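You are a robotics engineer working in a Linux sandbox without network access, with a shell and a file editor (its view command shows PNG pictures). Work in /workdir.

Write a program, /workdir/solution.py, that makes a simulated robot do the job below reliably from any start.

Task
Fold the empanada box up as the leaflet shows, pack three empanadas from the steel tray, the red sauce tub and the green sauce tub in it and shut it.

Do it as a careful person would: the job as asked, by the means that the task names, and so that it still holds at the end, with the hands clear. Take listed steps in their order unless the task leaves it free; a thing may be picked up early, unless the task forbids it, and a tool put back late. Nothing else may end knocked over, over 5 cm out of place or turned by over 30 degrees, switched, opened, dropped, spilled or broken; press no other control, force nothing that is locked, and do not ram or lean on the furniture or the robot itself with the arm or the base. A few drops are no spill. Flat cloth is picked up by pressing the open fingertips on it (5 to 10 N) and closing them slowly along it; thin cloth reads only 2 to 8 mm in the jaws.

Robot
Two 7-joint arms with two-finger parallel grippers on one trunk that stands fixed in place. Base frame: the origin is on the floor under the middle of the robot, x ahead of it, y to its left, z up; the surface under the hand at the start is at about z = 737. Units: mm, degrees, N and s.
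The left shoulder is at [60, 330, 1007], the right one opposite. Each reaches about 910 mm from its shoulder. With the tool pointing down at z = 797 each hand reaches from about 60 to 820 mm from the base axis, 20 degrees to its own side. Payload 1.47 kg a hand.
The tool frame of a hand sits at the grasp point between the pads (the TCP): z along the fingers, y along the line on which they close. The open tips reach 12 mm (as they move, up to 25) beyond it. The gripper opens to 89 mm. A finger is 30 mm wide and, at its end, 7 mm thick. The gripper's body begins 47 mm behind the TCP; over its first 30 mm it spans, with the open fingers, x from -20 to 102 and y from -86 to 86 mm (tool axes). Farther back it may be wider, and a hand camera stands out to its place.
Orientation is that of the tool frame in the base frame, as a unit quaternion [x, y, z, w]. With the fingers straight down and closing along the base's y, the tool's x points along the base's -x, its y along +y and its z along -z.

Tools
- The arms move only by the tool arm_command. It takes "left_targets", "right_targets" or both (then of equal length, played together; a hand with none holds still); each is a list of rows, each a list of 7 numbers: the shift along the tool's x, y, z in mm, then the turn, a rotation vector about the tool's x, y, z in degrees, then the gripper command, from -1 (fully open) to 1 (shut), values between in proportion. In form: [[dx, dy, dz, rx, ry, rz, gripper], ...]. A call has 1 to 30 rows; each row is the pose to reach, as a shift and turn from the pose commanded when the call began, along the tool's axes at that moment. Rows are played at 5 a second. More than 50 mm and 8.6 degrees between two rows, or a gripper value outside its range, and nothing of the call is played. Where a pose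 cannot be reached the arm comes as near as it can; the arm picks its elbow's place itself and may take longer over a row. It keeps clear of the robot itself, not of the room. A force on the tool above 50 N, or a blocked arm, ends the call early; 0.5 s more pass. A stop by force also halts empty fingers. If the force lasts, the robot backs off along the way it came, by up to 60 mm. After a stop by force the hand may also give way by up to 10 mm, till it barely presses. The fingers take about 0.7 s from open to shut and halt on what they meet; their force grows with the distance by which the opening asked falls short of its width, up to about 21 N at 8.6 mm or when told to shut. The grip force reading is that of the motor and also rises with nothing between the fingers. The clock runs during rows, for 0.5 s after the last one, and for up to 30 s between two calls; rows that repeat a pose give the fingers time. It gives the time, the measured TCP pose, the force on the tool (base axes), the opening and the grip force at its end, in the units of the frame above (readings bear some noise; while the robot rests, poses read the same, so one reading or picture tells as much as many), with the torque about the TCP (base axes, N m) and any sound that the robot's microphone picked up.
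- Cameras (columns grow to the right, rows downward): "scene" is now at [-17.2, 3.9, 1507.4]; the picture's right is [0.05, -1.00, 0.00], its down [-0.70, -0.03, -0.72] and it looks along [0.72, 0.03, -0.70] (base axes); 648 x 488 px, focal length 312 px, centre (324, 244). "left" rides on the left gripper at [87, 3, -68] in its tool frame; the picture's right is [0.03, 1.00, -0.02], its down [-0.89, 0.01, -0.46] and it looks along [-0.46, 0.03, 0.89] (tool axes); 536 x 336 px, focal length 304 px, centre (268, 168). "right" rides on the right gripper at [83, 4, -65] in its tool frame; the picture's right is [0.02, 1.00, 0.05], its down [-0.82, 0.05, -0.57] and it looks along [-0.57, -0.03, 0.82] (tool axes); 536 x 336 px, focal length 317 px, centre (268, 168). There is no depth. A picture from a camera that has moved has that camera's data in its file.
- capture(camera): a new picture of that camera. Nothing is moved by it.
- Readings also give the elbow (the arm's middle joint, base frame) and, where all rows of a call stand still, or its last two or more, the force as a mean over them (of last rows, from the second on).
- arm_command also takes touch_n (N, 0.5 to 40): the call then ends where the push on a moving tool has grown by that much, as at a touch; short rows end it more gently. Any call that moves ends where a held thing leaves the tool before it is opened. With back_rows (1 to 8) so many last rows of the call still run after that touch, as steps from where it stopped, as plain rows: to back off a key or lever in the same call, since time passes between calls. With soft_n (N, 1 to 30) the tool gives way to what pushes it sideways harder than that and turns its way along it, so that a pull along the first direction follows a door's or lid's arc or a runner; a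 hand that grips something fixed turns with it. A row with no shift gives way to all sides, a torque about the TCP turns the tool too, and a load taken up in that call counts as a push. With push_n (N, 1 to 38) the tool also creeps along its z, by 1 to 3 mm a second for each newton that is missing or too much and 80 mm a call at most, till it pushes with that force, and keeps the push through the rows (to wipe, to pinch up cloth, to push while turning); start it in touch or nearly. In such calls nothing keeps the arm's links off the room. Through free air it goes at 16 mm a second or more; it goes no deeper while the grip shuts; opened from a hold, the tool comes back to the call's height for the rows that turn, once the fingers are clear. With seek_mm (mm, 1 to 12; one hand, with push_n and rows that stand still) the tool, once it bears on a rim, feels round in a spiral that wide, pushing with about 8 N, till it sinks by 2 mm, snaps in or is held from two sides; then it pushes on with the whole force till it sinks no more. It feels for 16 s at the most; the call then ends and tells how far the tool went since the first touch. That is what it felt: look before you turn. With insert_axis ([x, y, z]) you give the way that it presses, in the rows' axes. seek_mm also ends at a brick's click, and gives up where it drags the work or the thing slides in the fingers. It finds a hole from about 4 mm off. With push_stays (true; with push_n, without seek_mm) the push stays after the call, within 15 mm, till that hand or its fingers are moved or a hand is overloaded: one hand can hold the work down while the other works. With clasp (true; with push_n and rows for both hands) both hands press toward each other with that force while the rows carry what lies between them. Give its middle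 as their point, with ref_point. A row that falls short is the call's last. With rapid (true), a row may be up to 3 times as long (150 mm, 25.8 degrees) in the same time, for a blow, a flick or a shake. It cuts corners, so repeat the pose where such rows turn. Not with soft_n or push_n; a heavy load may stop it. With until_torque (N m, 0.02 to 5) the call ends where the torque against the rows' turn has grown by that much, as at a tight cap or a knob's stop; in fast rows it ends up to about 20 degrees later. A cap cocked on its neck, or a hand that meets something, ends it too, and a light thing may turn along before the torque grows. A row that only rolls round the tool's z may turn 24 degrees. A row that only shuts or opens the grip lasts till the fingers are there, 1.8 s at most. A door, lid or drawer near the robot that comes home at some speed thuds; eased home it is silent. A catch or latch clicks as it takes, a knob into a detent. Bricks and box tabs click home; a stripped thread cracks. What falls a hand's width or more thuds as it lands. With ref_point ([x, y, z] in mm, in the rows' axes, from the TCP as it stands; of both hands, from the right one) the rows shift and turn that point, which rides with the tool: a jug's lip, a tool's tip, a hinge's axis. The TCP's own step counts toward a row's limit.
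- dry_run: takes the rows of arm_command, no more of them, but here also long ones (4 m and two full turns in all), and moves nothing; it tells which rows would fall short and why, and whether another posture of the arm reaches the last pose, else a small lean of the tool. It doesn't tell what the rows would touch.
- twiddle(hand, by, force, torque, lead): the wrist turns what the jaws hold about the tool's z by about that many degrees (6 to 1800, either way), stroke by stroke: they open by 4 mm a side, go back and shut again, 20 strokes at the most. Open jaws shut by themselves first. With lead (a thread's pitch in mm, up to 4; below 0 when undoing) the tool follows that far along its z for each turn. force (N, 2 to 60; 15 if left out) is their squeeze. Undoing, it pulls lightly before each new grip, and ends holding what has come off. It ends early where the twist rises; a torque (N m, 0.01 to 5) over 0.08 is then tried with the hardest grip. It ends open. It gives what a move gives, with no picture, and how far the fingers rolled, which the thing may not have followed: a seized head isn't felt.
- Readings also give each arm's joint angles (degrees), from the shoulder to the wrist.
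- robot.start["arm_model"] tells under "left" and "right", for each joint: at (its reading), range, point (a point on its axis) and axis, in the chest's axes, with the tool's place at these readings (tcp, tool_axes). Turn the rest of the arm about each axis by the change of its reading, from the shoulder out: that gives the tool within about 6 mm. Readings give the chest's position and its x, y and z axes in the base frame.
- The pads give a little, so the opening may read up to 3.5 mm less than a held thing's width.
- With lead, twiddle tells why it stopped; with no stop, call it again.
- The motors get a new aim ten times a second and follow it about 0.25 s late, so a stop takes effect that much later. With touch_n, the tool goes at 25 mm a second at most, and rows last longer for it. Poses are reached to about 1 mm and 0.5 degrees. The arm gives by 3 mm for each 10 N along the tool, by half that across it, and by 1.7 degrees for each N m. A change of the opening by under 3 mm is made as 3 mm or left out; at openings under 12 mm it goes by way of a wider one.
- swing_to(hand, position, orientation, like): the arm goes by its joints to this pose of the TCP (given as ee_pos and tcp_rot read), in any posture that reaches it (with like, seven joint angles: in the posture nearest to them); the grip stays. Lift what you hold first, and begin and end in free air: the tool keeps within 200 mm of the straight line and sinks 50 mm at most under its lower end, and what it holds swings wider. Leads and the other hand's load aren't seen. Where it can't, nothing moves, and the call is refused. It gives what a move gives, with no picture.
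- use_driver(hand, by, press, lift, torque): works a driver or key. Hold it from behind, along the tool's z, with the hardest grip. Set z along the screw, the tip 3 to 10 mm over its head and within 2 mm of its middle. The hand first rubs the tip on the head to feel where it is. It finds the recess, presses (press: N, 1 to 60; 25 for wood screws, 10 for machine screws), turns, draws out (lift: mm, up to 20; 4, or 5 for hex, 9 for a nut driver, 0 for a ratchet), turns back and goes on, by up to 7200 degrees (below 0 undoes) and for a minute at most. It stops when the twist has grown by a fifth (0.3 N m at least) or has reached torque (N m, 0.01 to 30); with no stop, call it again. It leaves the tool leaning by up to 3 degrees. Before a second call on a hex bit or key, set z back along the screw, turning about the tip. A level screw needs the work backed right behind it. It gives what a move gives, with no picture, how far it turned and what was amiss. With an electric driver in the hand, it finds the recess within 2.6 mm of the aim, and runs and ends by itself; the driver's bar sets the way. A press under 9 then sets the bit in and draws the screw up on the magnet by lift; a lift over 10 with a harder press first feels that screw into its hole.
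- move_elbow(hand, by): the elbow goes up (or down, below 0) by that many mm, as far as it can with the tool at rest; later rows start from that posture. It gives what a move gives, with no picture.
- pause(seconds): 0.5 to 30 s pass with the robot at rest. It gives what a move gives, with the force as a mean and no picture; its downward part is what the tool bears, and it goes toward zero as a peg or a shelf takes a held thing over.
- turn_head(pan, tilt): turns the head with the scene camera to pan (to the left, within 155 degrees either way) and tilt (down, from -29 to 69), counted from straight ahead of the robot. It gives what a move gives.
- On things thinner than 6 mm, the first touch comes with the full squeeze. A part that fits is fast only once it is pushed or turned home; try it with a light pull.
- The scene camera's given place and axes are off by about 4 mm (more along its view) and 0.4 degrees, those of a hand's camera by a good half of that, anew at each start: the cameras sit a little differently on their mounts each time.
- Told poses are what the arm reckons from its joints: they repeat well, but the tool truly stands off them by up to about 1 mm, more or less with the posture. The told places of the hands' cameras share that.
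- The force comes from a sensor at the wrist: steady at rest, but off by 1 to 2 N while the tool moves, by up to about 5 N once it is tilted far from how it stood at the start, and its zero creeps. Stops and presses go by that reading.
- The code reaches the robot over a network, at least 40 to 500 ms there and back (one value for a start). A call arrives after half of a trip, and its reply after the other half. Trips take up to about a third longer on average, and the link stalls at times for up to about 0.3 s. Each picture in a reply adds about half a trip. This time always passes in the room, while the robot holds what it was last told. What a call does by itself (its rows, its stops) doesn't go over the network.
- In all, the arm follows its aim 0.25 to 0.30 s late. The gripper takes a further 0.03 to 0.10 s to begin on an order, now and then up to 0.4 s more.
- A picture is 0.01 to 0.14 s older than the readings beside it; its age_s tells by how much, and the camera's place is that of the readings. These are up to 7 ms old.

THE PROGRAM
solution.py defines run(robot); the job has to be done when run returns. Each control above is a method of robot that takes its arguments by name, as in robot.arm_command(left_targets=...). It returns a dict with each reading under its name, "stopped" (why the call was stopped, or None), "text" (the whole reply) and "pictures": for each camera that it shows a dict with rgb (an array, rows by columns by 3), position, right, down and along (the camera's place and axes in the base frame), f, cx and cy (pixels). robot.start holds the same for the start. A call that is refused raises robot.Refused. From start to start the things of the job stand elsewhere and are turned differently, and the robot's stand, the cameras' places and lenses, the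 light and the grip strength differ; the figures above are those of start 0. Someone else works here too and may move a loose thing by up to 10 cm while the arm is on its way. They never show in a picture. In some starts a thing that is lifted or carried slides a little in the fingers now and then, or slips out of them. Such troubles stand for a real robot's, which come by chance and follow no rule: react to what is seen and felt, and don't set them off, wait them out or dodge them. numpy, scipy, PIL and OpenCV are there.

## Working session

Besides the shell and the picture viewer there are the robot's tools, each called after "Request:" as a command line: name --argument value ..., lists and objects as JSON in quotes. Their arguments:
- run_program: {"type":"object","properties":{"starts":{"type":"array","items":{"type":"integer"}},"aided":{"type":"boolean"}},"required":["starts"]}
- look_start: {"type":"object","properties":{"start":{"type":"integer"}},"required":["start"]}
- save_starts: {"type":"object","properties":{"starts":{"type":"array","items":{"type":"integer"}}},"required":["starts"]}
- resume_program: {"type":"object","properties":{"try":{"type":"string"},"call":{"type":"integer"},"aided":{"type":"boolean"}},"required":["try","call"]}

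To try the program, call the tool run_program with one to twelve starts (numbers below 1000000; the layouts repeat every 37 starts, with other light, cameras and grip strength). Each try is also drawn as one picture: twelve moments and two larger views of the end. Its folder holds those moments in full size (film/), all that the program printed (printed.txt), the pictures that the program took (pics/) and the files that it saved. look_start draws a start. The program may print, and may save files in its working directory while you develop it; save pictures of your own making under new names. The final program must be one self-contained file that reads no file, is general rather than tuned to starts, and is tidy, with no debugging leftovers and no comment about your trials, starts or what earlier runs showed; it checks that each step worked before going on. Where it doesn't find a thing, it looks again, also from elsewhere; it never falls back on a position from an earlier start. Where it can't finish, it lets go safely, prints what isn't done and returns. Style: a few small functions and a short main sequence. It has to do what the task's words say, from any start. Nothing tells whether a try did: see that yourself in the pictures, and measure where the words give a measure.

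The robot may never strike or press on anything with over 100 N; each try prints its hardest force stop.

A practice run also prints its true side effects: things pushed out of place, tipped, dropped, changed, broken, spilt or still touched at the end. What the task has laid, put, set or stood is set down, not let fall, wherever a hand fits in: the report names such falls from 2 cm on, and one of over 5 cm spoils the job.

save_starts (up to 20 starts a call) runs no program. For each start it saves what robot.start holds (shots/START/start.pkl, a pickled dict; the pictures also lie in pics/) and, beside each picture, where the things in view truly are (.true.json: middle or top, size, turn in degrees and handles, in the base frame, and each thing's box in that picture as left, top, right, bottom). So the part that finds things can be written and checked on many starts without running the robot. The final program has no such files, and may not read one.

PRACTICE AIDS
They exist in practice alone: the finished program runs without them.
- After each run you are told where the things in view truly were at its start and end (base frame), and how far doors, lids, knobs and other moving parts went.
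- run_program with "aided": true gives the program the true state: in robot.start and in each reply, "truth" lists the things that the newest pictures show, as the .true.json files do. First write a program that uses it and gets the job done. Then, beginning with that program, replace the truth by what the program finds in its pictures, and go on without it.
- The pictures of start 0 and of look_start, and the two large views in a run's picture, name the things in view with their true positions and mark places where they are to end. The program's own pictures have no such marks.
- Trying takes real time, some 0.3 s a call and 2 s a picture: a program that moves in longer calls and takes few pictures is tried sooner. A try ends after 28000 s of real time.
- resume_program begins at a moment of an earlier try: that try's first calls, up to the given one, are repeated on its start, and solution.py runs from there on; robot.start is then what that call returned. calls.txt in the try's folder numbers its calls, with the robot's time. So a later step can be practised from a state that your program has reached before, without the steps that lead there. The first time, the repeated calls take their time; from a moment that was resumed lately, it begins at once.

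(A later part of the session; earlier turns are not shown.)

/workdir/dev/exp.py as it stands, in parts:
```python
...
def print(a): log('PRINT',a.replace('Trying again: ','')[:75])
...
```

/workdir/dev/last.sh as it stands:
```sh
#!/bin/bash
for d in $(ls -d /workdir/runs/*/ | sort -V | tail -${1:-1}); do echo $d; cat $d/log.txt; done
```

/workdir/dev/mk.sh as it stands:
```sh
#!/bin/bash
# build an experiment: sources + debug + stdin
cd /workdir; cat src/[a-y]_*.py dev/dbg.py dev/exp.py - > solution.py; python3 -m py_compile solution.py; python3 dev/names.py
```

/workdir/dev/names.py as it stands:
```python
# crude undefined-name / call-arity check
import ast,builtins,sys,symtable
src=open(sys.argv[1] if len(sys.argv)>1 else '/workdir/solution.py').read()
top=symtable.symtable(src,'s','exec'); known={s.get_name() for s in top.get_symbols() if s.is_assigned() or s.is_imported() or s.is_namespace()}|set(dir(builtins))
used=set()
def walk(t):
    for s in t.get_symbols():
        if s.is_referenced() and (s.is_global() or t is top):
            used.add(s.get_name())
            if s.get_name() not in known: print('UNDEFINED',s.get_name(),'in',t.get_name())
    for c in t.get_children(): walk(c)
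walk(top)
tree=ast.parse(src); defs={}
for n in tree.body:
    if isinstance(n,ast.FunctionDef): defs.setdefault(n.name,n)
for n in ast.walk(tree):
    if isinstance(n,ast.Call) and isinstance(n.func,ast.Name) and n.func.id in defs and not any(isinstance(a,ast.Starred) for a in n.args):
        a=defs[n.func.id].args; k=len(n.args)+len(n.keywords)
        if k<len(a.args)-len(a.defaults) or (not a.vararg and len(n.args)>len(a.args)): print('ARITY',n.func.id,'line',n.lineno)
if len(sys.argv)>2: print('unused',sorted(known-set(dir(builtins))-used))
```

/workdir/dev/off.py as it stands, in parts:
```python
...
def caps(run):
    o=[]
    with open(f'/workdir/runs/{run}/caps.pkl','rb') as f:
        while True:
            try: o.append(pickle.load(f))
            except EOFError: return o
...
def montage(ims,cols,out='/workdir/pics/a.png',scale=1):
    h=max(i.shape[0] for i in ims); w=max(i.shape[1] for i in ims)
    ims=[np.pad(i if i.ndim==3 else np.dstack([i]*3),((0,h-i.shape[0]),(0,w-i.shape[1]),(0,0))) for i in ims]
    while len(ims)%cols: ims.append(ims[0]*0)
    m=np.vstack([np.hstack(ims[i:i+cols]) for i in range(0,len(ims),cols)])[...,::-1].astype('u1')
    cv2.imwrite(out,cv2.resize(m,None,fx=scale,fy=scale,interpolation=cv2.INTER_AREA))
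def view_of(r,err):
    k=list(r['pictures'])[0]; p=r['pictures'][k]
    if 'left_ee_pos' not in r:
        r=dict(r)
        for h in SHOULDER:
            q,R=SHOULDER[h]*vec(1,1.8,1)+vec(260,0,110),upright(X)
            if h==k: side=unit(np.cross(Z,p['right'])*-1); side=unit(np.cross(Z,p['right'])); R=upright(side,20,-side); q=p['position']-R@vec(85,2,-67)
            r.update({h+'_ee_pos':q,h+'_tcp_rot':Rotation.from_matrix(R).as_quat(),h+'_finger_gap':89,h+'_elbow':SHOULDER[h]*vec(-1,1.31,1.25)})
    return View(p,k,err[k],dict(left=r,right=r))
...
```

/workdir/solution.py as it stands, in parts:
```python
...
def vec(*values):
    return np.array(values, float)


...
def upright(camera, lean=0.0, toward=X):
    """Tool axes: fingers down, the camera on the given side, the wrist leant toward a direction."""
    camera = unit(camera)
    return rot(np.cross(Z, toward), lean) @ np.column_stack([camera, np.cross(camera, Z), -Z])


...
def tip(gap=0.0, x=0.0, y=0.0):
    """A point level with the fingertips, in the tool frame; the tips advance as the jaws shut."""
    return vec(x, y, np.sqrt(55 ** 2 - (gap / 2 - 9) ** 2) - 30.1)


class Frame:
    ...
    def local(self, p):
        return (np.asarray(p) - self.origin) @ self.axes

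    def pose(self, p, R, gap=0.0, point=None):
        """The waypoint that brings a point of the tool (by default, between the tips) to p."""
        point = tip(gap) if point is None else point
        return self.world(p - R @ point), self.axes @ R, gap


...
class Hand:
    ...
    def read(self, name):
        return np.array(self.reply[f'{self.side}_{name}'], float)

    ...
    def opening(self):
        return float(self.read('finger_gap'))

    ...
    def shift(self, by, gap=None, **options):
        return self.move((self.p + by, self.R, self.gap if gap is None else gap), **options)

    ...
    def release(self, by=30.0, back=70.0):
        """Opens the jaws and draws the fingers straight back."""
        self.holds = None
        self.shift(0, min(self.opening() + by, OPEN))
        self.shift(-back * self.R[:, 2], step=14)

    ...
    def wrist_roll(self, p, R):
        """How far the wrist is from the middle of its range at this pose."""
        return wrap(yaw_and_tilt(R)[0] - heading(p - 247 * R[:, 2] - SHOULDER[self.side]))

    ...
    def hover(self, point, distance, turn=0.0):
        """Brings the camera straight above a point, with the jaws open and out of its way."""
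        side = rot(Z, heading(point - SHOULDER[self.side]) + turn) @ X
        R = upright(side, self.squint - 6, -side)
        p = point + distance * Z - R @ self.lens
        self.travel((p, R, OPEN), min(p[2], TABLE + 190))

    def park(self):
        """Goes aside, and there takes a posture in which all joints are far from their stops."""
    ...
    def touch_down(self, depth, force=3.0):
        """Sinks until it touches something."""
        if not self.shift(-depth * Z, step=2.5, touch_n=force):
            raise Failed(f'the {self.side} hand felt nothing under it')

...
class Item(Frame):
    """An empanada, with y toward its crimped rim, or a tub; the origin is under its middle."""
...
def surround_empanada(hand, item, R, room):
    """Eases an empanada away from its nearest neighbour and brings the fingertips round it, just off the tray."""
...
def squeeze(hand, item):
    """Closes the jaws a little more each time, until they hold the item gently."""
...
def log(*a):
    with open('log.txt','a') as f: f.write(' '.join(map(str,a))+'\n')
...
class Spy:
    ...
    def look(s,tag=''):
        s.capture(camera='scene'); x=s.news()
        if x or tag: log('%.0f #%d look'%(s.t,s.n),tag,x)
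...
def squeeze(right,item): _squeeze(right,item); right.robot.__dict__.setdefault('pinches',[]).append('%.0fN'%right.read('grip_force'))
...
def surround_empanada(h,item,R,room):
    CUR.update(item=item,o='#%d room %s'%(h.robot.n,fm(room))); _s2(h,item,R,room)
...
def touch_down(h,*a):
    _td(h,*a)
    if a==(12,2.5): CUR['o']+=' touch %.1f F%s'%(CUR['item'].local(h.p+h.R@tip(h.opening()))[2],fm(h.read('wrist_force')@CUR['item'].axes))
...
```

```bash
cd /workdir && dev/last.sh 2 | grep -v "survey q" | cut -c1-160 | head -40
```

```text
/workdir/runs/090_start76/
/workdir/runs/090_start77/cat: /workdir/runs/090_start76//log.txt: No such file or directory
cat: /workdir/runs/090_start77//log.txt: No such file or directory
```

```bash
cd /workdir && sed -i 's/\bsurround\b/surround_empanada/g' dev/exp.py && dev/mk.sh < dev/rimtest.py && python3 solution.py && echo loads
```

```text
loads
```

Request:
run_program --starts '[76,77]' --aided true

```text
start 76: the program ran to its end; ended at 192 s after 130 calls; force stops 0; side effects: none; picture: runs/091_start76/film.png
truly, at the start (base frame, mm): empanada box middle [558.0, 212.0, 731.0], turned 21.0 degrees; empanada middle [563.0, -126.0, 748.0], turned 109.0 degrees; empanada box inside top [558.0, 213.0, 732.0], turned 21.0 degrees; empanada middle [628.0, -108.0, 748.0], turned -67.0 degrees; empanada middle [507.0, -171.0, 748.0], turned 137.0 degrees; sauce tub middle [457.0, -228.0, 750.0], turned -146.0 degrees; sauce tub middle [433.0, -132.0, 750.0], turned 95.0 degrees; steel tray middle [535.0, -134.0, 737.0], turned -67.0 degrees; empanada box left side middle [441.0, 167.0, 731.0], turned to 0.0 degrees (shut 90.0, open 0.0); empanada box left back ear middle [397.0, 282.0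, 731.0], turned to 0.0 degrees (shut 90.0, open 0.0); empanada box left front ear middle [485.0, 54.0, 731.0], turned to -0.0 degrees (shut 90.0, open 0.0); empanada box back wall middle [513.0, 329.0, 731.0], turned to -0.0 degrees (shut 90.0, open 0.0); empanada box front wall middle [604.0, 95.0, 731.0], turned to -0.0 degrees (shut 90.0, open 0.0); empanada box inner wall middle [626.0, 36.0, 731.0], turned to -0.0 degrees (shut 90.0, open 0.0); empanada box left lid wing middle [359.0, 405.0, 731.0], turned to 0.0 degrees (shut 90.0, open 0.0); empanada box wall top middle [615.0, 65.0, 731.0], turned to -0.0 degrees (shut 90.0, open 0.0)
truly, at the end (base frame, mm): empanada box middle [558.0, 212.0, 731.0], turned 21.0 degrees; empanada middle [626.0, -108.0, 748.0], turned -71.0 degrees; empanada box inside top [557.0, 213.0, 732.0], turned 21.0 degrees; empanada middle [558.0, -127.0, 748.0], turned 108.0 degrees; empanada middle [507.0, -171.0, 748.0], turned 137.0 degrees; sauce tub middle [457.0, -228.0, 750.0], turned -146.0 degrees; sauce tub middle [434.0, -132.0, 750.0], turned 95.0 degrees; empanada box lid flap middle [425.0, 553.0, 731.0], turned to 0.0 degrees (shut 90.0, open 0.0); empanada box lid middle [468.0, 443.0, 731.0], turned to 0.0 degrees (shut 90.0, open 0.0); empanada box left lid wing middle [358.0, 404.0, 731.0], turned to 0.0 degrees (shut 90.0, open 0.0); empanada box right lid wing middle [575.0, 489.0, 731.0], turned to 0.0 degrees (shut 90.0, open 0.0)
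truly, parts that move: empanada box left side turns from 90 (shut) to 0 (open) degrees: 0 at the start, 0 to 0 on the way, 0 at the end; empanada box left back ear turns from 90 (shut) to 0 (open) degrees: 0 at the start, 0 to 0 on the way, 0 at the end; empanada box left front ear turns from 90 (shut) to 0 (open) degrees: -0 at the start, -0 to -0 on the way, 0 at the end; empanada box back wall turns from 90 (shut) to 0 (open) degrees: -0 at the start, -0 to -0 on the way, -0 at the end; empanada box front wall turns from 90 (shut) to 0 (open) degrees: -0 at the start, -0 to -0 on the way, 0 at the end; empanada box inner wall turns from 90 (shut) to 0 (open) degrees: -0 at the start, -0 to -0 on the way, -0 at the end; empanada box left lid wing turns from 90 (shut) to 0 (open) degrees: 0 at the start, 0 to 0 on the way, 0 at the end; empanada box wall top turns from 90 (shut) to 0 (open) degrees: -0 at the start, -0 to -0 on the way, -0 at the end

start 77: the program ran to its end; ended at 205 s after 127 calls; force stops 0; side effects: none; picture: runs/091_start77/film.png
truly, at the start (base frame, mm): empanada box middle [612.0, 233.0, 735.0], turned -7.0 degrees; empanada middle [523.0, -111.0, 753.0], turned -6.0 degrees; empanada box inside top [612.0, 235.0, 736.0], turned -7.0 degrees; empanada middle [506.0, -247.0, 753.0], turned 175.0 degrees; empanada middle [529.0, -177.0, 753.0], turned -175.0 degrees; sauce tub middle [587.0, -59.0, 753.0], turned -43.0 degrees; sauce tub middle [502.0, -42.0, 753.0], turned 96.0 degrees; steel tray middle [522.0, -155.0, 739.0], turned 172.0 degrees; empanada box left front ear middle [453.0, 125.0, 735.0], turned to -0.0 degrees (shut 90.0, open 0.0); empanada box left side middle [469.0, 252.0, 735.0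], turned to 0.0 degrees (shut 90.0, open 0.0); empanada box front wall middle [596.0, 108.0, 735.0], turned to -0.0 degrees (shut 90.0, open 0.0); empanada box inner wall middle [588.0, 47.0, 735.0], turned to -0.0 degrees (shut 90.0, open 0.0); empanada box wall top middle [592.0, 77.0, 735.0], turned to -0.0 degrees (shut 90.0, open 0.0); empanada box left back ear middle [486.0, 376.0, 735.0], turned to 0.0 degrees (shut 90.0, open 0.0); empanada box back wall middle [628.0, 359.0, 735.0], turned to -0.0 degrees (shut 90.0, open 0.0)
truly, at the end (base frame, mm): empanada box middle [611.0, 233.0, 735.0], turned -7.0 degrees; empanada middle [506.0, -246.0, 753.0], turned 174.0 degrees; empanada box inside top [612.0, 235.0, 736.0], turned -7.0 degrees; empanada middle [529.0, -179.0, 753.0], turned -175.0 degrees; sauce tub middle [586.0, -61.0, 753.0], turned -43.0 degrees; sauce tub middle [502.0, -43.0, 753.0], turned 96.0 degrees; empanada middle [523.0, -112.0, 753.0], turned -6.0 degrees; empanada box left lid wing middle [510.0, 503.0, 735.0], turned to 0.0 degrees (shut 90.0, open 0.0); empanada box left back ear middle [485.0, 376.0, 735.0], turned to 0.0 degrees (shut 90.0, open 0.0)
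truly, parts that move: empanada box left front ear turns from 90 (shut) to 0 (open) degrees: -0 at the start, -0 to -0 on the way, 0 at the end; empanada box left side turns from 90 (shut) to 0 (open) degrees: 0 at the start, 0 to 0 on the way, 0 at the end; empanada box front wall turns from 90 (shut) to 0 (open) degrees: -0 at the start, -0 to -0 on the way, 0 at the end; empanada box inner wall turns from 90 (shut) to 0 (open) degrees: -0 at the start, -0 to -0 on the way, -0 at the end; empanada box wall top turns from 90 (shut) to 0 (open) degrees: -0 at the start, -0 to -0 on the way, -0 at the end; empanada box left back ear turns from 90 (shut) to 0 (open) degrees: 0 at the start, 0 to 0 on the way, 0 at the end; empanada box back wall turns from 90 (shut) to 0 (open) degrees: -0 at the start, -0 to -0 on the way, -0 at the end; empanada box left lid wing turns from 90 (shut) to 0 (open) degrees: 0 at the start, 0 to 0 on the way, 0 at the end
```

```bash
cd /workdir && dev/last.sh 2 | grep -v "survey q" | cut -c1-170 | head -40
```

```text
/workdir/runs/091_start76/
moved -0.2,-0.6 0
 true 0.4,-0.9,13.5 0
#47 room 11.2,0.8 tip 4.6 under 4.0 err 1.1 4.0N
moved -0.4,-1.1 0
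 true 0.4,-0.7,13.5 0
#72 room 12.2,1.9 tip 4.5 under 4.0 err 1.5 3.2N
moved -0.3,-0.7 0
 true -0.3,0.4,13.5 0
#97 room 14.4,2.1 tip 4.3 under 4.0 err 1.3 3.7N
174 #114 r -52.5,-323.5,64.9 F -0.1,0.4,0.4 g51 row 4 (right hand): the held thing left the tool; the commanded  box(558,212,731)y21 t0
PRINT the right hand could not go on: stopped in row 4 (right hand): the held thi
pinches 4N 3N 4N
/workdir/runs/091_start77/
moved -0.5,0.2 0
#50 take empanada room 17.7,10.1 tip -0.1,0.9,7.3 row 2 ( 0.1,1.2,0.9
PRINT a finger did not get down beside the empanada.
moved 0.0,0.4 0
 true 1.1,-0.1,15.4 0
151 #86 r -42.7,-489.7,30.7 F -0.3,0.3,0.5 g51 row 2 (right hand): the held thing left the tool; the commanded  box(611,233,735)y-7 t0
#71 room 17.9,9.8 tip 4.3 under 4.0 err 1.7 2.6N
moved -0.3,-0.5 0
 true 1.5,-0.6,15.4 0
#97 room 16.3,10.6 tip 4.2 under 4.0 err 1.7 3.1N
pinches 3N 3N
```

```bash
cd /workdir && cat > dev/sliptest.py <<'E'
def main(robot,rig):
    h=rig.right; h.park(); robot.look()
    t=sorted([t for t in robot.items if t['name']=='empanada'],key=lambda t:t['centre'][0])[1]; home=vec(*t['centre'])
    for up in (2,3.5,5,2):
        o=[]
        for k in range(10):
            h.hover(home,260); robot.capture(camera='right')
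            t=min([u for u in robot.items if u['name']=='empanada'],key=lambda u:np.linalg.norm(vec(*u['centre'])-home))
            f=Item('empanada',vec(*t['centre'][:2],t['foot_top_z'][0]),t['yaw'],t['size'][0]+4,t['size'][1]+.3)
            R=min((upright(X),upright(-X)),key=lambda R:abs(h.wrist_roll(*f.pose(0,R)[:2])))
            try:
                surround_empanada(h,f,R,[30,30]); h.shift((up-3.5)*Z); squeeze(h,f)
                o.append('%.1f/%.0f/%.0fN'%(f.local(h.p+h.R@tip(h.opening()))[2],f.width-h.gap,h.read('grip_force')))
                h.shift(35*Z,step=9); o[-1]+='%.0f'%h.read('grip_force'); h.shift(30*Z); h.shift(-58*Z,step=15); h.touch_down(20,2)
            except Failed as e: o.append('SLIP' if 'left the' in str(e) else 'x')
            h.release(8,50)
        log(up,*o)
    robot.pinches=[]
    h.park()
E
dev/mk.sh < dev/sliptest.py && python3 solution.py && echo loads
```

```text
loads
```

Request:
run_program --starts '[76,97]' --aided true

```text
start 76: the program ran to its end; ended at 1357 s after 998 calls; force stops 0; side effects: eb empanada1 broken; picture: runs/092_start76/film.png
truly, at the start (base frame, mm): empanada box middle [558.0, 212.0, 731.0], turned 21.0 degrees; empanada middle [563.0, -126.0, 748.0], turned 109.0 degrees; empanada box inside top [558.0, 213.0, 732.0], turned 21.0 degrees; empanada middle [628.0, -108.0, 748.0], turned -67.0 degrees; empanada middle [507.0, -171.0, 748.0], turned 137.0 degrees; sauce tub middle [457.0, -228.0, 750.0], turned -146.0 degrees; sauce tub middle [433.0, -132.0, 750.0], turned 95.0 degrees; steel tray middle [535.0, -134.0, 737.0], turned -67.0 degrees; empanada box left side middle [441.0, 167.0, 731.0], turned to 0.0 degrees (shut 90.0, open 0.0); empanada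 box left back ear middle [397.0, 282.0, 731.0], turned to 0.0 degrees (shut 90.0, open 0.0); empanada box left front ear middle [485.0, 54.0, 731.0], turned to -0.0 degrees (shut 90.0, open 0.0); empanada box back wall middle [513.0, 329.0, 731.0], turned to -0.0 degrees (shut 90.0, open 0.0); empanada box front wall middle [604.0, 95.0, 731.0], turned to -0.0 degrees (shut 90.0, open 0.0); empanada box inner wall middle [626.0, 36.0, 731.0], turned to -0.0 degrees (shut 90.0, open 0.0); empanada box left lid wing middle [359.0, 405.0, 731.0], turned to 0.0 degrees (shut 90.0, open 0.0); empanada box wall top middle [615.0, 65.0, 731.0], turned to -0.0 degrees (shut 90.0, open 0.0)
truly, at the end (base frame, mm): empanada box middle [558.0, 212.0, 731.0], turned 21.0 degrees; empanada middle [557.0, -105.0, 748.0], turned 90.0 degrees; empanada box inside top [558.0, 213.0, 732.0], turned 21.0 degrees; empanada middle [638.0, -104.0, 748.0], turned -69.0 degrees; empanada middle [508.0, -171.0, 748.0], turned 137.0 degrees; sauce tub middle [458.0, -228.0, 750.0], turned -146.0 degrees; sauce tub middle [434.0, -132.0, 750.0], turned 95.0 degrees; empanada box left side middle [441.0, 167.0, 731.0], turned to 0.0 degrees (shut 90.0, open 0.0); empanada box left back ear middle [397.0, 282.0, 731.0], turned to 0.0 degrees (shut 90.0, open 0.0); empanada box left front ear middle [485.0, 54.0, 731.0], turned to -0.0 degrees (shut 90.0, open 0.0); empanada box back wall middle [513.0, 329.0, 731.0], turned to -0.0 degrees (shut 90.0, open 0.0); empanada box front wall middle [604.0, 95.0, 731.0], turned to -0.0 degrees (shut 90.0, open 0.0); empanada box left lid wing middle [359.0, 405.0, 731.0], turned to 0.0 degrees (shut 90.0, open 0.0); empanada box wall top middle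 [615.0, 65.0, 731.0], turned to -0.0 degrees (shut 90.0, open 0.0); empanada box inner wall middle [626.0, 36.0, 731.0], turned to -0.0 degrees (shut 90.0, open 0.0); empanada box lid middle [469.0, 443.0, 731.0], turned to 0.0 degrees (shut 90.0, open 0.0)
truly, parts that move: empanada box left side turns from 90 (shut) to 0 (open) degrees: 0 at the start, 0 to 0 on the way, 0 at the end; empanada box left back ear turns from 90 (shut) to 0 (open) degrees: 0 at the start, 0 to 0 on the way, 0 at the end; empanada box left front ear turns from 90 (shut) to 0 (open) degrees: -0 at the start, -0 to -0 on the way, -0 at the end; empanada box back wall turns from 90 (shut) to 0 (open) degrees: -0 at the start, -0 to -0 on the way, -0 at the end; empanada box front wall turns from 90 (shut) to 0 (open) degrees: -0 at the start, -0 to -0 on the way, -0 at the end; empanada box inner wall turns from 90 (shut) to 0 (open) degrees: -0 at the start, -0 to -0 on the way, -0 at the end; empanada box left lid wing turns from 90 (shut) to 0 (open) degrees: 0 at the start, 0 to 0 on the way, 0 at the end; empanada box wall top turns from 90 (shut) to 0 (open) degrees: -0 at the start, -0 to -0 on the way, -0 at the end

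start 97: the program ran to its end; ended at 981 s after 715 calls; force stops 0; side effects: none; picture: runs/092_start97/film.png
truly, at the start (base frame, mm): empanada box middle [528.0, 209.0, 739.0], turned -33.0 degrees; empanada middle [509.0, -93.0, 756.0], turned 83.0 degrees; empanada box inside top [529.0, 210.0, 740.0], turned -33.0 degrees; empanada middle [438.0, -124.0, 756.0], turned -113.0 degrees; empanada middle [570.0, -132.0, 756.0], turned 82.0 degrees; sauce tub middle [389.0, -34.0, 756.0], turned -115.0 degrees; sauce tub middle [357.0, -127.0, 756.0], turned 52.0 degrees; steel tray middle [476.0, -109.0, 744.0], turned -101.0 degrees; empanada box left front ear middle [354.0, 176.0, 739.0], turned to -0.0 degrees (shut 90.0, open 0.0); empanada box front wall middle [459.0, 104.0, 739.0], turned to -0.0 degrees (shut 90.0, open 0.0); empanada box left side middle [421.0, 280.0, 739.0], turned to 0.0 degrees (shut 90.0, open 0.0); empanada box wall top middle [442.0, 79.0, 739.0], turned to -0.0 degrees (shut 90.0, open 0.0); empanada box inner wall middle [426.0, 55.0, 739.0], turned to -0.0 degrees (shut 90.0, open 0.0); empanada box left back ear middle [491.0, 384.0, 739.0], turned to 0.0 degrees (shut 90.0, open 0.0); empanada box right front ear middle [566.0, 36.0, 739.0], turned to -0.0 degrees (shut 90.0, open 0.0); empanada box back wall middle [597.0, 315.0, 739.0], turned to -0.0 degrees (shut 90.0, open 0.0)
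truly, at the end (base frame, mm): empanada box middle [528.0, 209.0, 739.0], turned -33.0 degrees; empanada middle [515.0, -129.0, 756.0], turned 74.0 degrees; empanada box inside top [529.0, 210.0, 740.0], turned -33.0 degrees; empanada middle [439.0, -124.0, 756.0], turned -112.0 degrees; empanada middle [584.0, -127.0, 756.0], turned 75.0 degrees; sauce tub middle [390.0, -34.0, 756.0], turned -115.0 degrees; sauce tub middle [358.0, -127.0, 756.0], turned 53.0 degrees; empanada box left front ear middle [354.0, 176.0, 739.0], turned to -0.0 degrees (shut 90.0, open 0.0); empanada box front wall middle [459.0, 104.0, 739.0], turned to -0.0 degrees (shut 90.0, open 0.0); empanada box left side middle [421.0, 280.0, 739.0], turned to 0.0 degrees (shut 90.0, open 0.0); empanada box wall top middle [442.0, 79.0, 739.0], turned to -0.0 degrees (shut 90.0, open 0.0); empanada box inner wall middle [426.0, 55.0, 739.0], turned to -0.0 degrees (shut 90.0, open 0.0); empanada box left back ear middle [491.0, 384.0, 739.0], turned to 0.0 degrees (shut 90.0, open 0.0); empanada box right front ear middle [566.0, 36.0, 739.0], turned to -0.0 degrees (shut 90.0, open 0.0); empanada box back wall middle [597.0, 315.0, 739.0], turned to -0.0 degrees (shut 90.0, open 0.0); empanada box right side middle [634.0, 139.0, 739.0], turned to 0.0 degrees (shut 90.0, open 0.0)
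truly, parts that move: empanada box left front ear turns from 90 (shut) to 0 (open) degrees: -0 at the start, -0 to -0 on the way, -0 at the end; empanada box front wall turns from 90 (shut) to 0 (open) degrees: -0 at the start, -0 to -0 on the way, -0 at the end; empanada box left side turns from 90 (shut) to 0 (open) degrees: 0 at the start, 0 to 0 on the way, 0 at the end; empanada box wall top turns from 90 (shut) to 0 (open) degrees: -0 at the start, -0 to -0 on the way, -0 at the end; empanada box inner wall turns from 90 (shut) to 0 (open) degrees: -0 at the start, -0 to -0 on the way, -0 at the end; empanada box left back ear turns from 90 (shut) to 0 (open) degrees: 0 at the start, 0 to 0 on the way, 0 at the end; empanada box right front ear turns from 90 (shut) to 0 (open) degrees: -0 at the start, -0 to -0 on the way, -0 at the end; empanada box back wall turns from 90 (shut) to 0 (open) degrees: -0 at the start, -0 to -0 on the way, -0 at the end
```

```bash
cd /workdir && dev/last.sh 2 | grep -v "survey q\|held thing\| take " | cut -c1-230 | head -20
```

```text
/workdir/runs/092_start76/
12 #4 look  box(558,212,731)y21 t0
2 5.6/4/4N4 3.1/4/4N3 3.2/4/3N4 2.5/7/5N4 2.7/7/5N4 2.5/7/4N4 2.8/5/3N2 2.7/7/4N3 2.6/7/3N3 2.8/7/4N4
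3.5 4.0/7/4N4 4.4/7/4N4 4.2/7/4N4 3.7/7/3N3 3.7/8/3N2 3.8/8/3N2 4.0/10/5N6 4.6/11/4N4 x 3.5/10/3N2
5 5.2/10/3N2 5.0/11/5N5 4.9/11/5N4 4.9/11/5N4 5.0/11/6N5 4.8/11/5N4 4.9/11/4N5 4.9/11/5N5 5.0/11/4N5 4.8/10/3N2
2 1.8/11/5N5 1.9/10/3N2 2.3/11/4N4 1.8/11/5N0 SLIP 2.2/11/3N3 1.9/12/6N6 1.8/10/3N3 2.3/11/4N4 1.9/11/3N4 2.1/11/3N4
pinches
/workdir/runs/092_start97/
12 #4 look  box(528,209,739)y-33 t0
2 2.8/4/4N4 2.8/4/4N4 2.7/4/3N3 2.1/8/3N SLIP x x 2.6/4/4N4 2.6/4/4N4 2.9/4/4N4 2.8/4/4N3
3.5 4.3/4/4N3 4.0/4/4N3 4.1/4/4N4 4.2/4/3N3 4.1/4/4N4 3.9/4/6N5 4.1/4/5N6 4.0/4/3N4 4.1/4/4N4 4.1/4/4N4
5 5.6/4/5N5 5.5/4/4N4 5.6/4/5N4 5.7/4/4N4 5.5/4/5N5 5.5/4/5N5 5.5/4/4N4 5.9/4/4N4 5.6/4/4N4 5.5/4/4N4
2 2.5/4/3N3 2.6/4/4N4 2.6/4/4N4 2.6/4/4N3 5.1/4/4N4 3.7/4/3N5 4.9/4/5N5 2.6/4/4N4 2.3/4/5N5 2.3/5/3N3
pinches
```

```bash
cd /workdir && python3 - <<'E'
exec(open('dev/off.py').read())
for run,home in (('092_start76',(563,-126)),('092_start97',(509,-93))):
    o=[]
    for n,_,r in caps(run)[1:]:
        t=min([t for t in r['truth'] if t['name']=='empanada'],key=lambda t:np.linalg.norm(vec(*t['centre'][:2])-home))
        o.append('#%d(%d,%d)%d°w%d'%(n,*t['centre'][:2],t['yaw'],t['size'][1]))
    print(run,*o[:(22 if '76' in run else 8)])
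E
grep "held thing\| take " runs/092_start76/log.txt | cut -c1-62 | head -24
```

```text
092_start76 #7(563,-126)109°w55 #25(563,-126)109°w55 #43(564,-126)108°w55 #61(564,-126)108°w55 #83(565,-126)107°w55 #105(566,-125)107°w55 #127(566,-126)107°w55 #147(566,-125)107°w55 #169(566,-126)106°w55 #192(567,-125)106°w55 #214(566,-125)105°w55 #236(566,-126)105°w55 #258(566,-125)105°w55 #280(566,-125)105°w55 #302(566,-126)104°w55 #327(567,-125)104°w55 #351(568,-125)103°w55 #377(569,-124)103°w55 #407(569,-125)102°w55 #416(546,-104)103°w55 #442(547,-104)102°w55 #468(547,-104)102°w55
092_start97 #7(509,-93)83°w51 #25(509,-93)83°w51 #43(510,-92)83°w51 #61(511,-92)83°w51 #82(507,-124)86°w51 #91(507,-124)86°w51 #100(507,-124)86°w51 #118(507,-125)86°w51
260 #178 r 566.2,-126.4,758.9 F -0.4,0.4,0.6 g52 row 2 (right 
450 #315 r 565.7,-125.7,760.8 F -0.6,-0.1,1.3 g51 row 2 (right
554 #392 r 568.4,-123.5,761.3 F -1.0,-0.2,1.8 g48 row 2 (right
555 #393 r 568.4,-123.5,761.7 F -0.7,-0.1,1.5 g49 row 1 (right
558 #395 r 568.5,-123.5,762.0 F -0.6,0.1,1.5 g47 row 2 (right 
#407 take empanada room 30.0,30.0 tip 0.3,-0.2,19.8 row 3 ( -0
790 #567 r 548.8,-102.8,762.1 F -0.1,0.1,1.2 g47 row 2 (right 
827 #596 r 548.6,-103.6,762.3 F -0.4,0.1,1.2 g47 row 2 (right 
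901 #653 r 550.9,-103.8,762.0 F -0.3,0.0,1.1 g47 row 2 (right 
976 #710 r 551.5,-102.3,761.5 F -0.3,-0.2,1.4 g47 row 2 (right
1125 #825 r 552.8,-102.7,812.5 F -0.7,-0.3,1.7 g43 row 1 (righ
1261 #929 r 556.1,-106.0,758.7 F -0.2,-1.0,2.3 g47 row 2 (righ
```

```bash
cd /workdir && python3 - <<'E'
exec(open('dev/off.py').read())
ims=[]
for n,_,r in caps('092_start76'):
    if n in (43,61,83,280,327,377,468,900) or n>960:
        im=cv2.resize(r['pictures']['right']['rgb'][80:220,178:358],None,fx=2,fy=2,interpolation=cv2.INTER_CUBIC); cv2.putText(im,str(n),(4,16),0,.6,(255,0,255),2); ims.append(im)
montage(ims[:8],4)
E
```

```text
(no output)
```

View /workdir/pics/a.png

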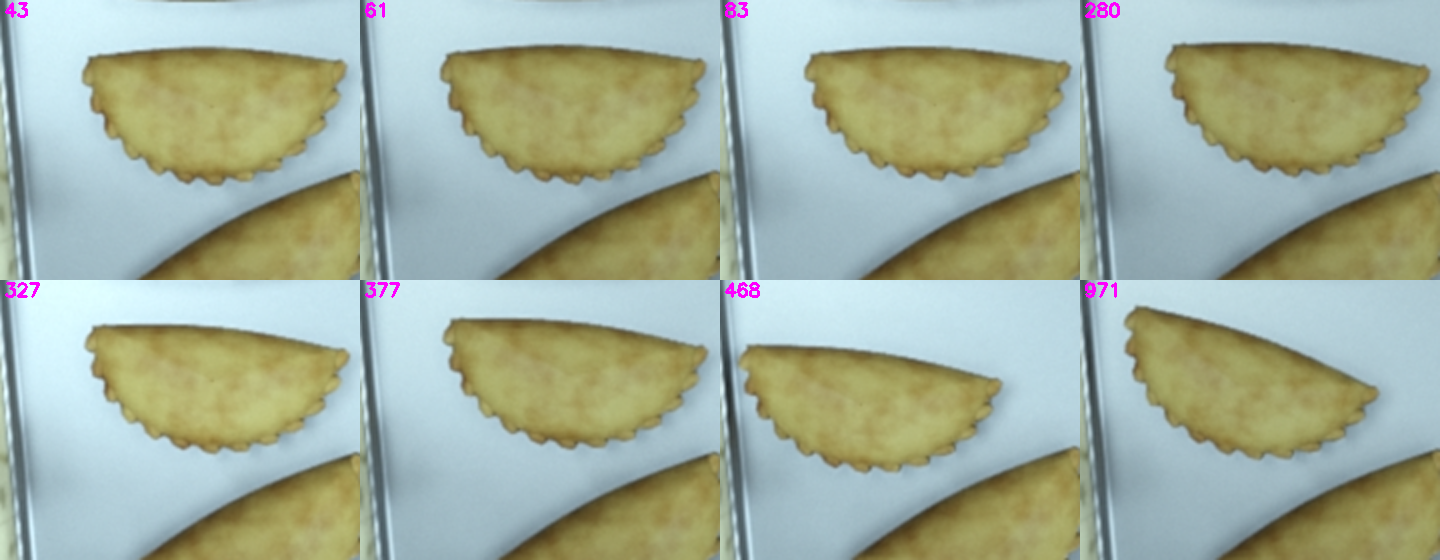

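```bash
cd /workdir && ls && wc -l src/*.py && cat src/e_pack.py
```

```text
__pycache__
dev
pics
runs
shots
solution.py
solution_087.py
src
src_bak9
start0
  314 src/a_core.py
  222 src/b_sight.py
  247 src/c_find.py
  403 src/d_fold.py
  226 src/e_pack.py
   18 src/f_main.py
 1430 total
# ---------------------------------------------------------------- packing

def food_under(rig, hand, spot, height):
    """The empanadas and tubs that the hand's camera sees from above a spot."""
    with suppress(Failed):
        hand.hover(spot, height)
    view, white = rig.view(hand.side), rig.white[hand.side]
    return [*find_empanadas(view, spot, white), *find_tubs(view, spot, white)]


def is_inside(box, item):
    return (abs(box.local(item.origin)[:2]) < vec(box.W, box.D) / 2 - 15).all()


def food_in_box(rig, hand, box):
    return [item for item in food_under(rig, hand, box.world(vec(20, 15, CARD)), 328) if is_inside(box, item)]


def finger_room(item, others, box, tray):
    """The free way beyond an item's faces, toward its -y and +y; a tall tub meets the finger where it is thicker."""
    rims = [other.rim(1 if other.kind == 'empanada' else 1.27) for other in others if not is_among(other, [item])]
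    rims.append(border(box.panels()['base'][2]))
    if item.kind == 'empanada':
        rims.append(border(tray.world(0.8 * TRAY_CORNERS)))
    x, y, _ = item.local(np.vstack(rims)).T
    return [max((way * y)[(abs(x) < 19) & (way * y > 0)].min(initial=80) - item.width / 2, 0) for way in (-1, 1)]


def choose(rig, hand, box, tray, kind):
    """The item of a kind outside the box that is easiest to grip, and its neighbours."""
    middle = tray.origin * vec(1, 1, 0) + (box.origin[2] + 4) * Z
    for offset in ((0, 0), (0, 150), (130, 0), (-130, 0), (0, -150)):
        items = [item for item in food_under(rig, hand, middle + vec(*offset, 0), 350) if not is_inside(box, item)]
        wanted = [item for item in items if item.kind == kind]
        if wanted:
            return max(wanted, key=lambda item: sum(finger_room(item, items, box, tray))), items
    raise Failed(f'no {kind} was found')


def look_closely(rig, hand, rough, others):
    """The item and its neighbours as they lie now."""
    close = food_under(rig, hand, rough.origin, 220)
    for item in close:
        if item.kind == rough.kind and is_among(item, [rough]):
            return item, close + [other for other in others if not is_among(other, close)]
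    raise Failed(f'the {rough.kind} is no longer where it was seen')


def berth(box, item, packed):
    """Where an item is to lie: empanadas along the sides and the back, tubs in the room between them."""
    w, d, r = box.W / 2, box.D / 2, item.width / 2
    if item.kind == 'empanada':
        x, y = w - 16 - r, 17 + item.length / 2 - d
        spots = [Frame(box.world(p), box.yaw + yaw) for p, yaw in
                 ((vec(x, y, CARD), 90), (vec(-x, y, CARD), -90), (vec(0, d - 11 - r, CARD), 180))]
        return max(spots, key=lambda spot: min([60] + [distance(spot, other) for other in packed]))
    spots = box.world([(x, y, CARD) for x in np.linspace(r + 30 - w, w - r - 30, 25)
                       for y in np.linspace(r + 18 - d, d - r - 7, 35)])
    free = np.min([[-cv2.pointPolygonTest(other.rim()[:, :2].astype(np.float32), spot[:2], True) - r + 3
                    for spot in spots] for other in packed], 0)
    if item.kind != FOOD[-1]:
        apart = np.linalg.norm(spots[:, None] - spots, axis=2) - 2 * r
        free = np.minimum(free, np.minimum(apart, free).max(1))
    return Frame(spots[free.argmax()], box.yaw + 90)


def best_grip(hand, item, others, goal, box, tray):
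    """The tool's axes in the item's frame and the fingers' room; a tub's frame is turned to suit."""
    ways = []
    for item.yaw in [item.yaw] if item.kind == 'empanada' else range(0, 360, 15):
        room = finger_room(item, others, box, tray)
        for R in (upright(X), upright(-X)):
            roll = max(abs(hand.wrist_roll(*frame.pose(0, R)[:2])) for frame in (item, goal))
            ways.append((min(*room, 25) - roll / 20, item.yaw, R, room))
    _, item.yaw, R, room = max(ways, key=lambda way: way[0])
    return R, room


def feel_way(hand, item, *waypoints):
    """Moves slowly among the food, and gives up at a touch."""
    for p, R, gap in waypoints:
        if hand.move((p, R, gap), step=2.5, touch_n=3 if gap == hand.gap else 6):
            raise Failed(f'a finger did not get down beside the {item.kind}')


def surround_tub(hand, item, R):
    above, around = [item.pose(z * Z, R, item.width + 12) for z in (40, 15)]
    hand.travel(above, item.origin[2] + 100)
    feel_way(hand, item, around)


def surround_empanada(hand, item, R, room):
    """Eases an empanada away from its nearest neighbour and brings the fingertips round it, just off the tray."""
    tight = 1 if room[1] < room[0] else -1
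    draw = max(min(18 - min(room), max(room) - 19), 0)
    first = np.clip((min(room) - 7) / 2, -1.5, 4)
    second = max(min(first, min(room) - 8), -draw / 2)
    easing = [(-3 - draw, 13), (second, 13), (second, 8), (-1 - draw, 7)] if min(room) < 18 else []

    def jaws(near, z, far=draw + 4):
        """Pads this far beyond the tight and the roomy face, tips this high."""
        return item.pose(vec(0, tight * (near - far) / 2, z), R, item.width + near + far)

    hand.travel(jaws(first, 40), item.origin[2] + 100)
    feel_way(hand, item, jaws(first, 14 if tight > 0 else 20), *[jaws(*at) for at in easing])
    for near, z, far in ((4, 7, 4), (-1, 8.5, 2), (-6, 8.5, 7)):
        feel_way(hand, item, jaws(near - draw, z, far + draw))
        hand.touch_down(15, 2.5)
        if item.local(hand.p + hand.R @ tip(hand.gap))[2] < 4:
            hand.shift(tip(item.width - 4) - tip(hand.gap) + 3.5 * Z)
            item.origin = item.world(tight * (min(near, 0) - draw) * Y)
            return
    raise Failed('the fingertips did not reach the tray')


def squeeze(hand, item):
    """Closes the jaws a little more each time, until they hold the item gently."""
    for gap in item.width - np.arange(4, 13, 1.4):
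        hand.shift(0, gap + 4.5)
        hand.move((hand.p, hand.R, gap), (hand.p, hand.R, gap))
        if hand.read('grip_force') > 2.5 and hand.opening() > gap + 1:
            hand.holds = item.kind
            return
    raise Failed(f'the {item.kind} was not between the fingers')


def set_down(hand, box, waypoint):
    """Carries the item over the walls and lowers it; lets go only if it got all the way down."""
    p, R, gap = waypoint
    above = p + (box.H + 8) * Z
    hand.travel((above, R, gap), above[2])
    for _ in range(2):
        hand.touch_down(hand.p[2] - p[2] + 8, 2)
        if hand.p[2] < p[2] + 14:
            hand.release(6, 60)
            return True
        hand.shift(6 * Z)
    return False


def bring_over(hand, item, others, goal, box, tray):
    """Lays an item in its berth; an empanada rim first, so that the knuckles lean away from the wall."""
    R, room = best_grip(hand, item, others, goal, box, tray)
    if item.kind == 'empanada':
        surround_empanada(hand, item, R, room)
    else:
        surround_tub(hand, item, R)
    squeeze(hand, item)
    grip = item.local(hand.p), R, hand.gap, 0 * Z
    hand.shift(35 * Z, step=9)
    if not set_down(hand, box, goal.pitched(-15 * (item.kind == 'empanada'), item.width / 2).pose(*grip)):
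        set_down(hand, box, item.pose(*grip))
        raise Failed(f'the {item.kind} did not get down into the box')


def pack(rig, box, tray):
    """Brings over what the box still lacks; what has slipped into it is picked up and laid properly."""
    hand = rig.left if rig.right.stretch(box.origin) > max(700, rig.left.stretch(tray.origin) + 70) else rig.right
    filled = []
    for _ in range(5 * len(FOOD)):
        survey(rig, hand, box, 15, 330)
        inside = food_in_box(rig, hand, box)
        packed = [item for item in inside if is_among(item, [Frame(box.world(p), 0) for p in filled])]
        stray = [item for item in inside if item not in packed]
        lacking = [kind for kind in FOOD if [item.kind for item in packed].count(kind) < FOOD.count(kind)]
        if not lacking:
            return
        with rig.attempt():
            rough, others = (stray[0], inside) if stray else choose(rig, hand, box, tray, lacking[0])
            item, others = look_closely(rig, hand, rough, others)
            goal = berth(box, item, packed)
            bring_over(hand, item, others, goal, box, tray)
            filled.append(box.local(goal.origin))
    raise Failed(f'the box still lacks: {", ".join(sorted(set(lacking)))}')


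# ---------------------------------------------------------------- shutting

def block_front(right, box):
    """Sets the shut fingers before the front wall, so that the box cannot slide."""
    stop = box.pose(vec(0, -box.D / 2 - 2, box.H - 12), upright(X, 55, -Y), 0, tip(0, 0, -7))
    right.travel((stop[0] - 25 * box.axes[:, 1], *stop[1:]), box.origin[2] + 130)
    right.move(stop, step=8)


def shut_lid(rig, box):
    """The left hand stands the back wall up and lowers the lid; the right hand tucks the flap in."""
    (left, right), lid, flap = rig.hands, box.D - 6, box.H - 6

    def cup(height, inset):
        """One finger holds the lid's edge at this height over the walls, the other bends the flap."""
        angle = np.degrees(np.arccos(height / lid))
        edge = on_lid(box, angle, lid)
        down = np.sqrt(max((flap - 14) ** 2 - (edge[1] + box.D / 2 - inset) ** 2, 0))
        return span(box, vec(0, inset - box.D / 2, max(edge[2] - down, box.H + 11)), on_lid(box, angle, lid - 28))

    for hand in rig.hands:
        hand.park()
    block_front(right, box)
    left.travel(behind(box, 19, box.H + lid + 30), box.origin[2] + 300)
    stand_back_up(left, box, box.H + lid)
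    if left.move(*[straddle(box, angle) for angle in range(30, 73, 3)], touch_n=12):
        raise Failed('a wing met a side wall')
    right.shift(-50 * box.axes[:, 1])
    if right.travel(cup(flap + 35, -22), box.origin[2] + box.H + 130, touch_n=12):
        raise Failed('the lid stands too high')
    right.move(*[cup(*at) for at in ((flap + 12, -14), (flap + 12, -8), (flap + 12, 2), (flap + 12, 16), (flap, 15),
                                     (flap - 15, 11), (15, 6), (10, -15), (-1, -15))], step=5, turn=4)
    right.dwell()
    right.shift(50 * Z, step=8)
    left.release(0)
    left.park()


def shut(rig, box):
    """Shuts the lid until it stays down and hides the food."""
    for _ in range(3):
        with rig.attempt():
            shut_lid(rig, box)
            box.angle.update(back=88.0, lid=92.0, flap=88.0)
        survey(rig, rig.right, box, -40, 330, ('lid',))
        if 84 < box.angle['lid'] < 104 and not food_in_box(rig, rig.right, box):
            return
    raise Failed('the lid did not stay down')
```

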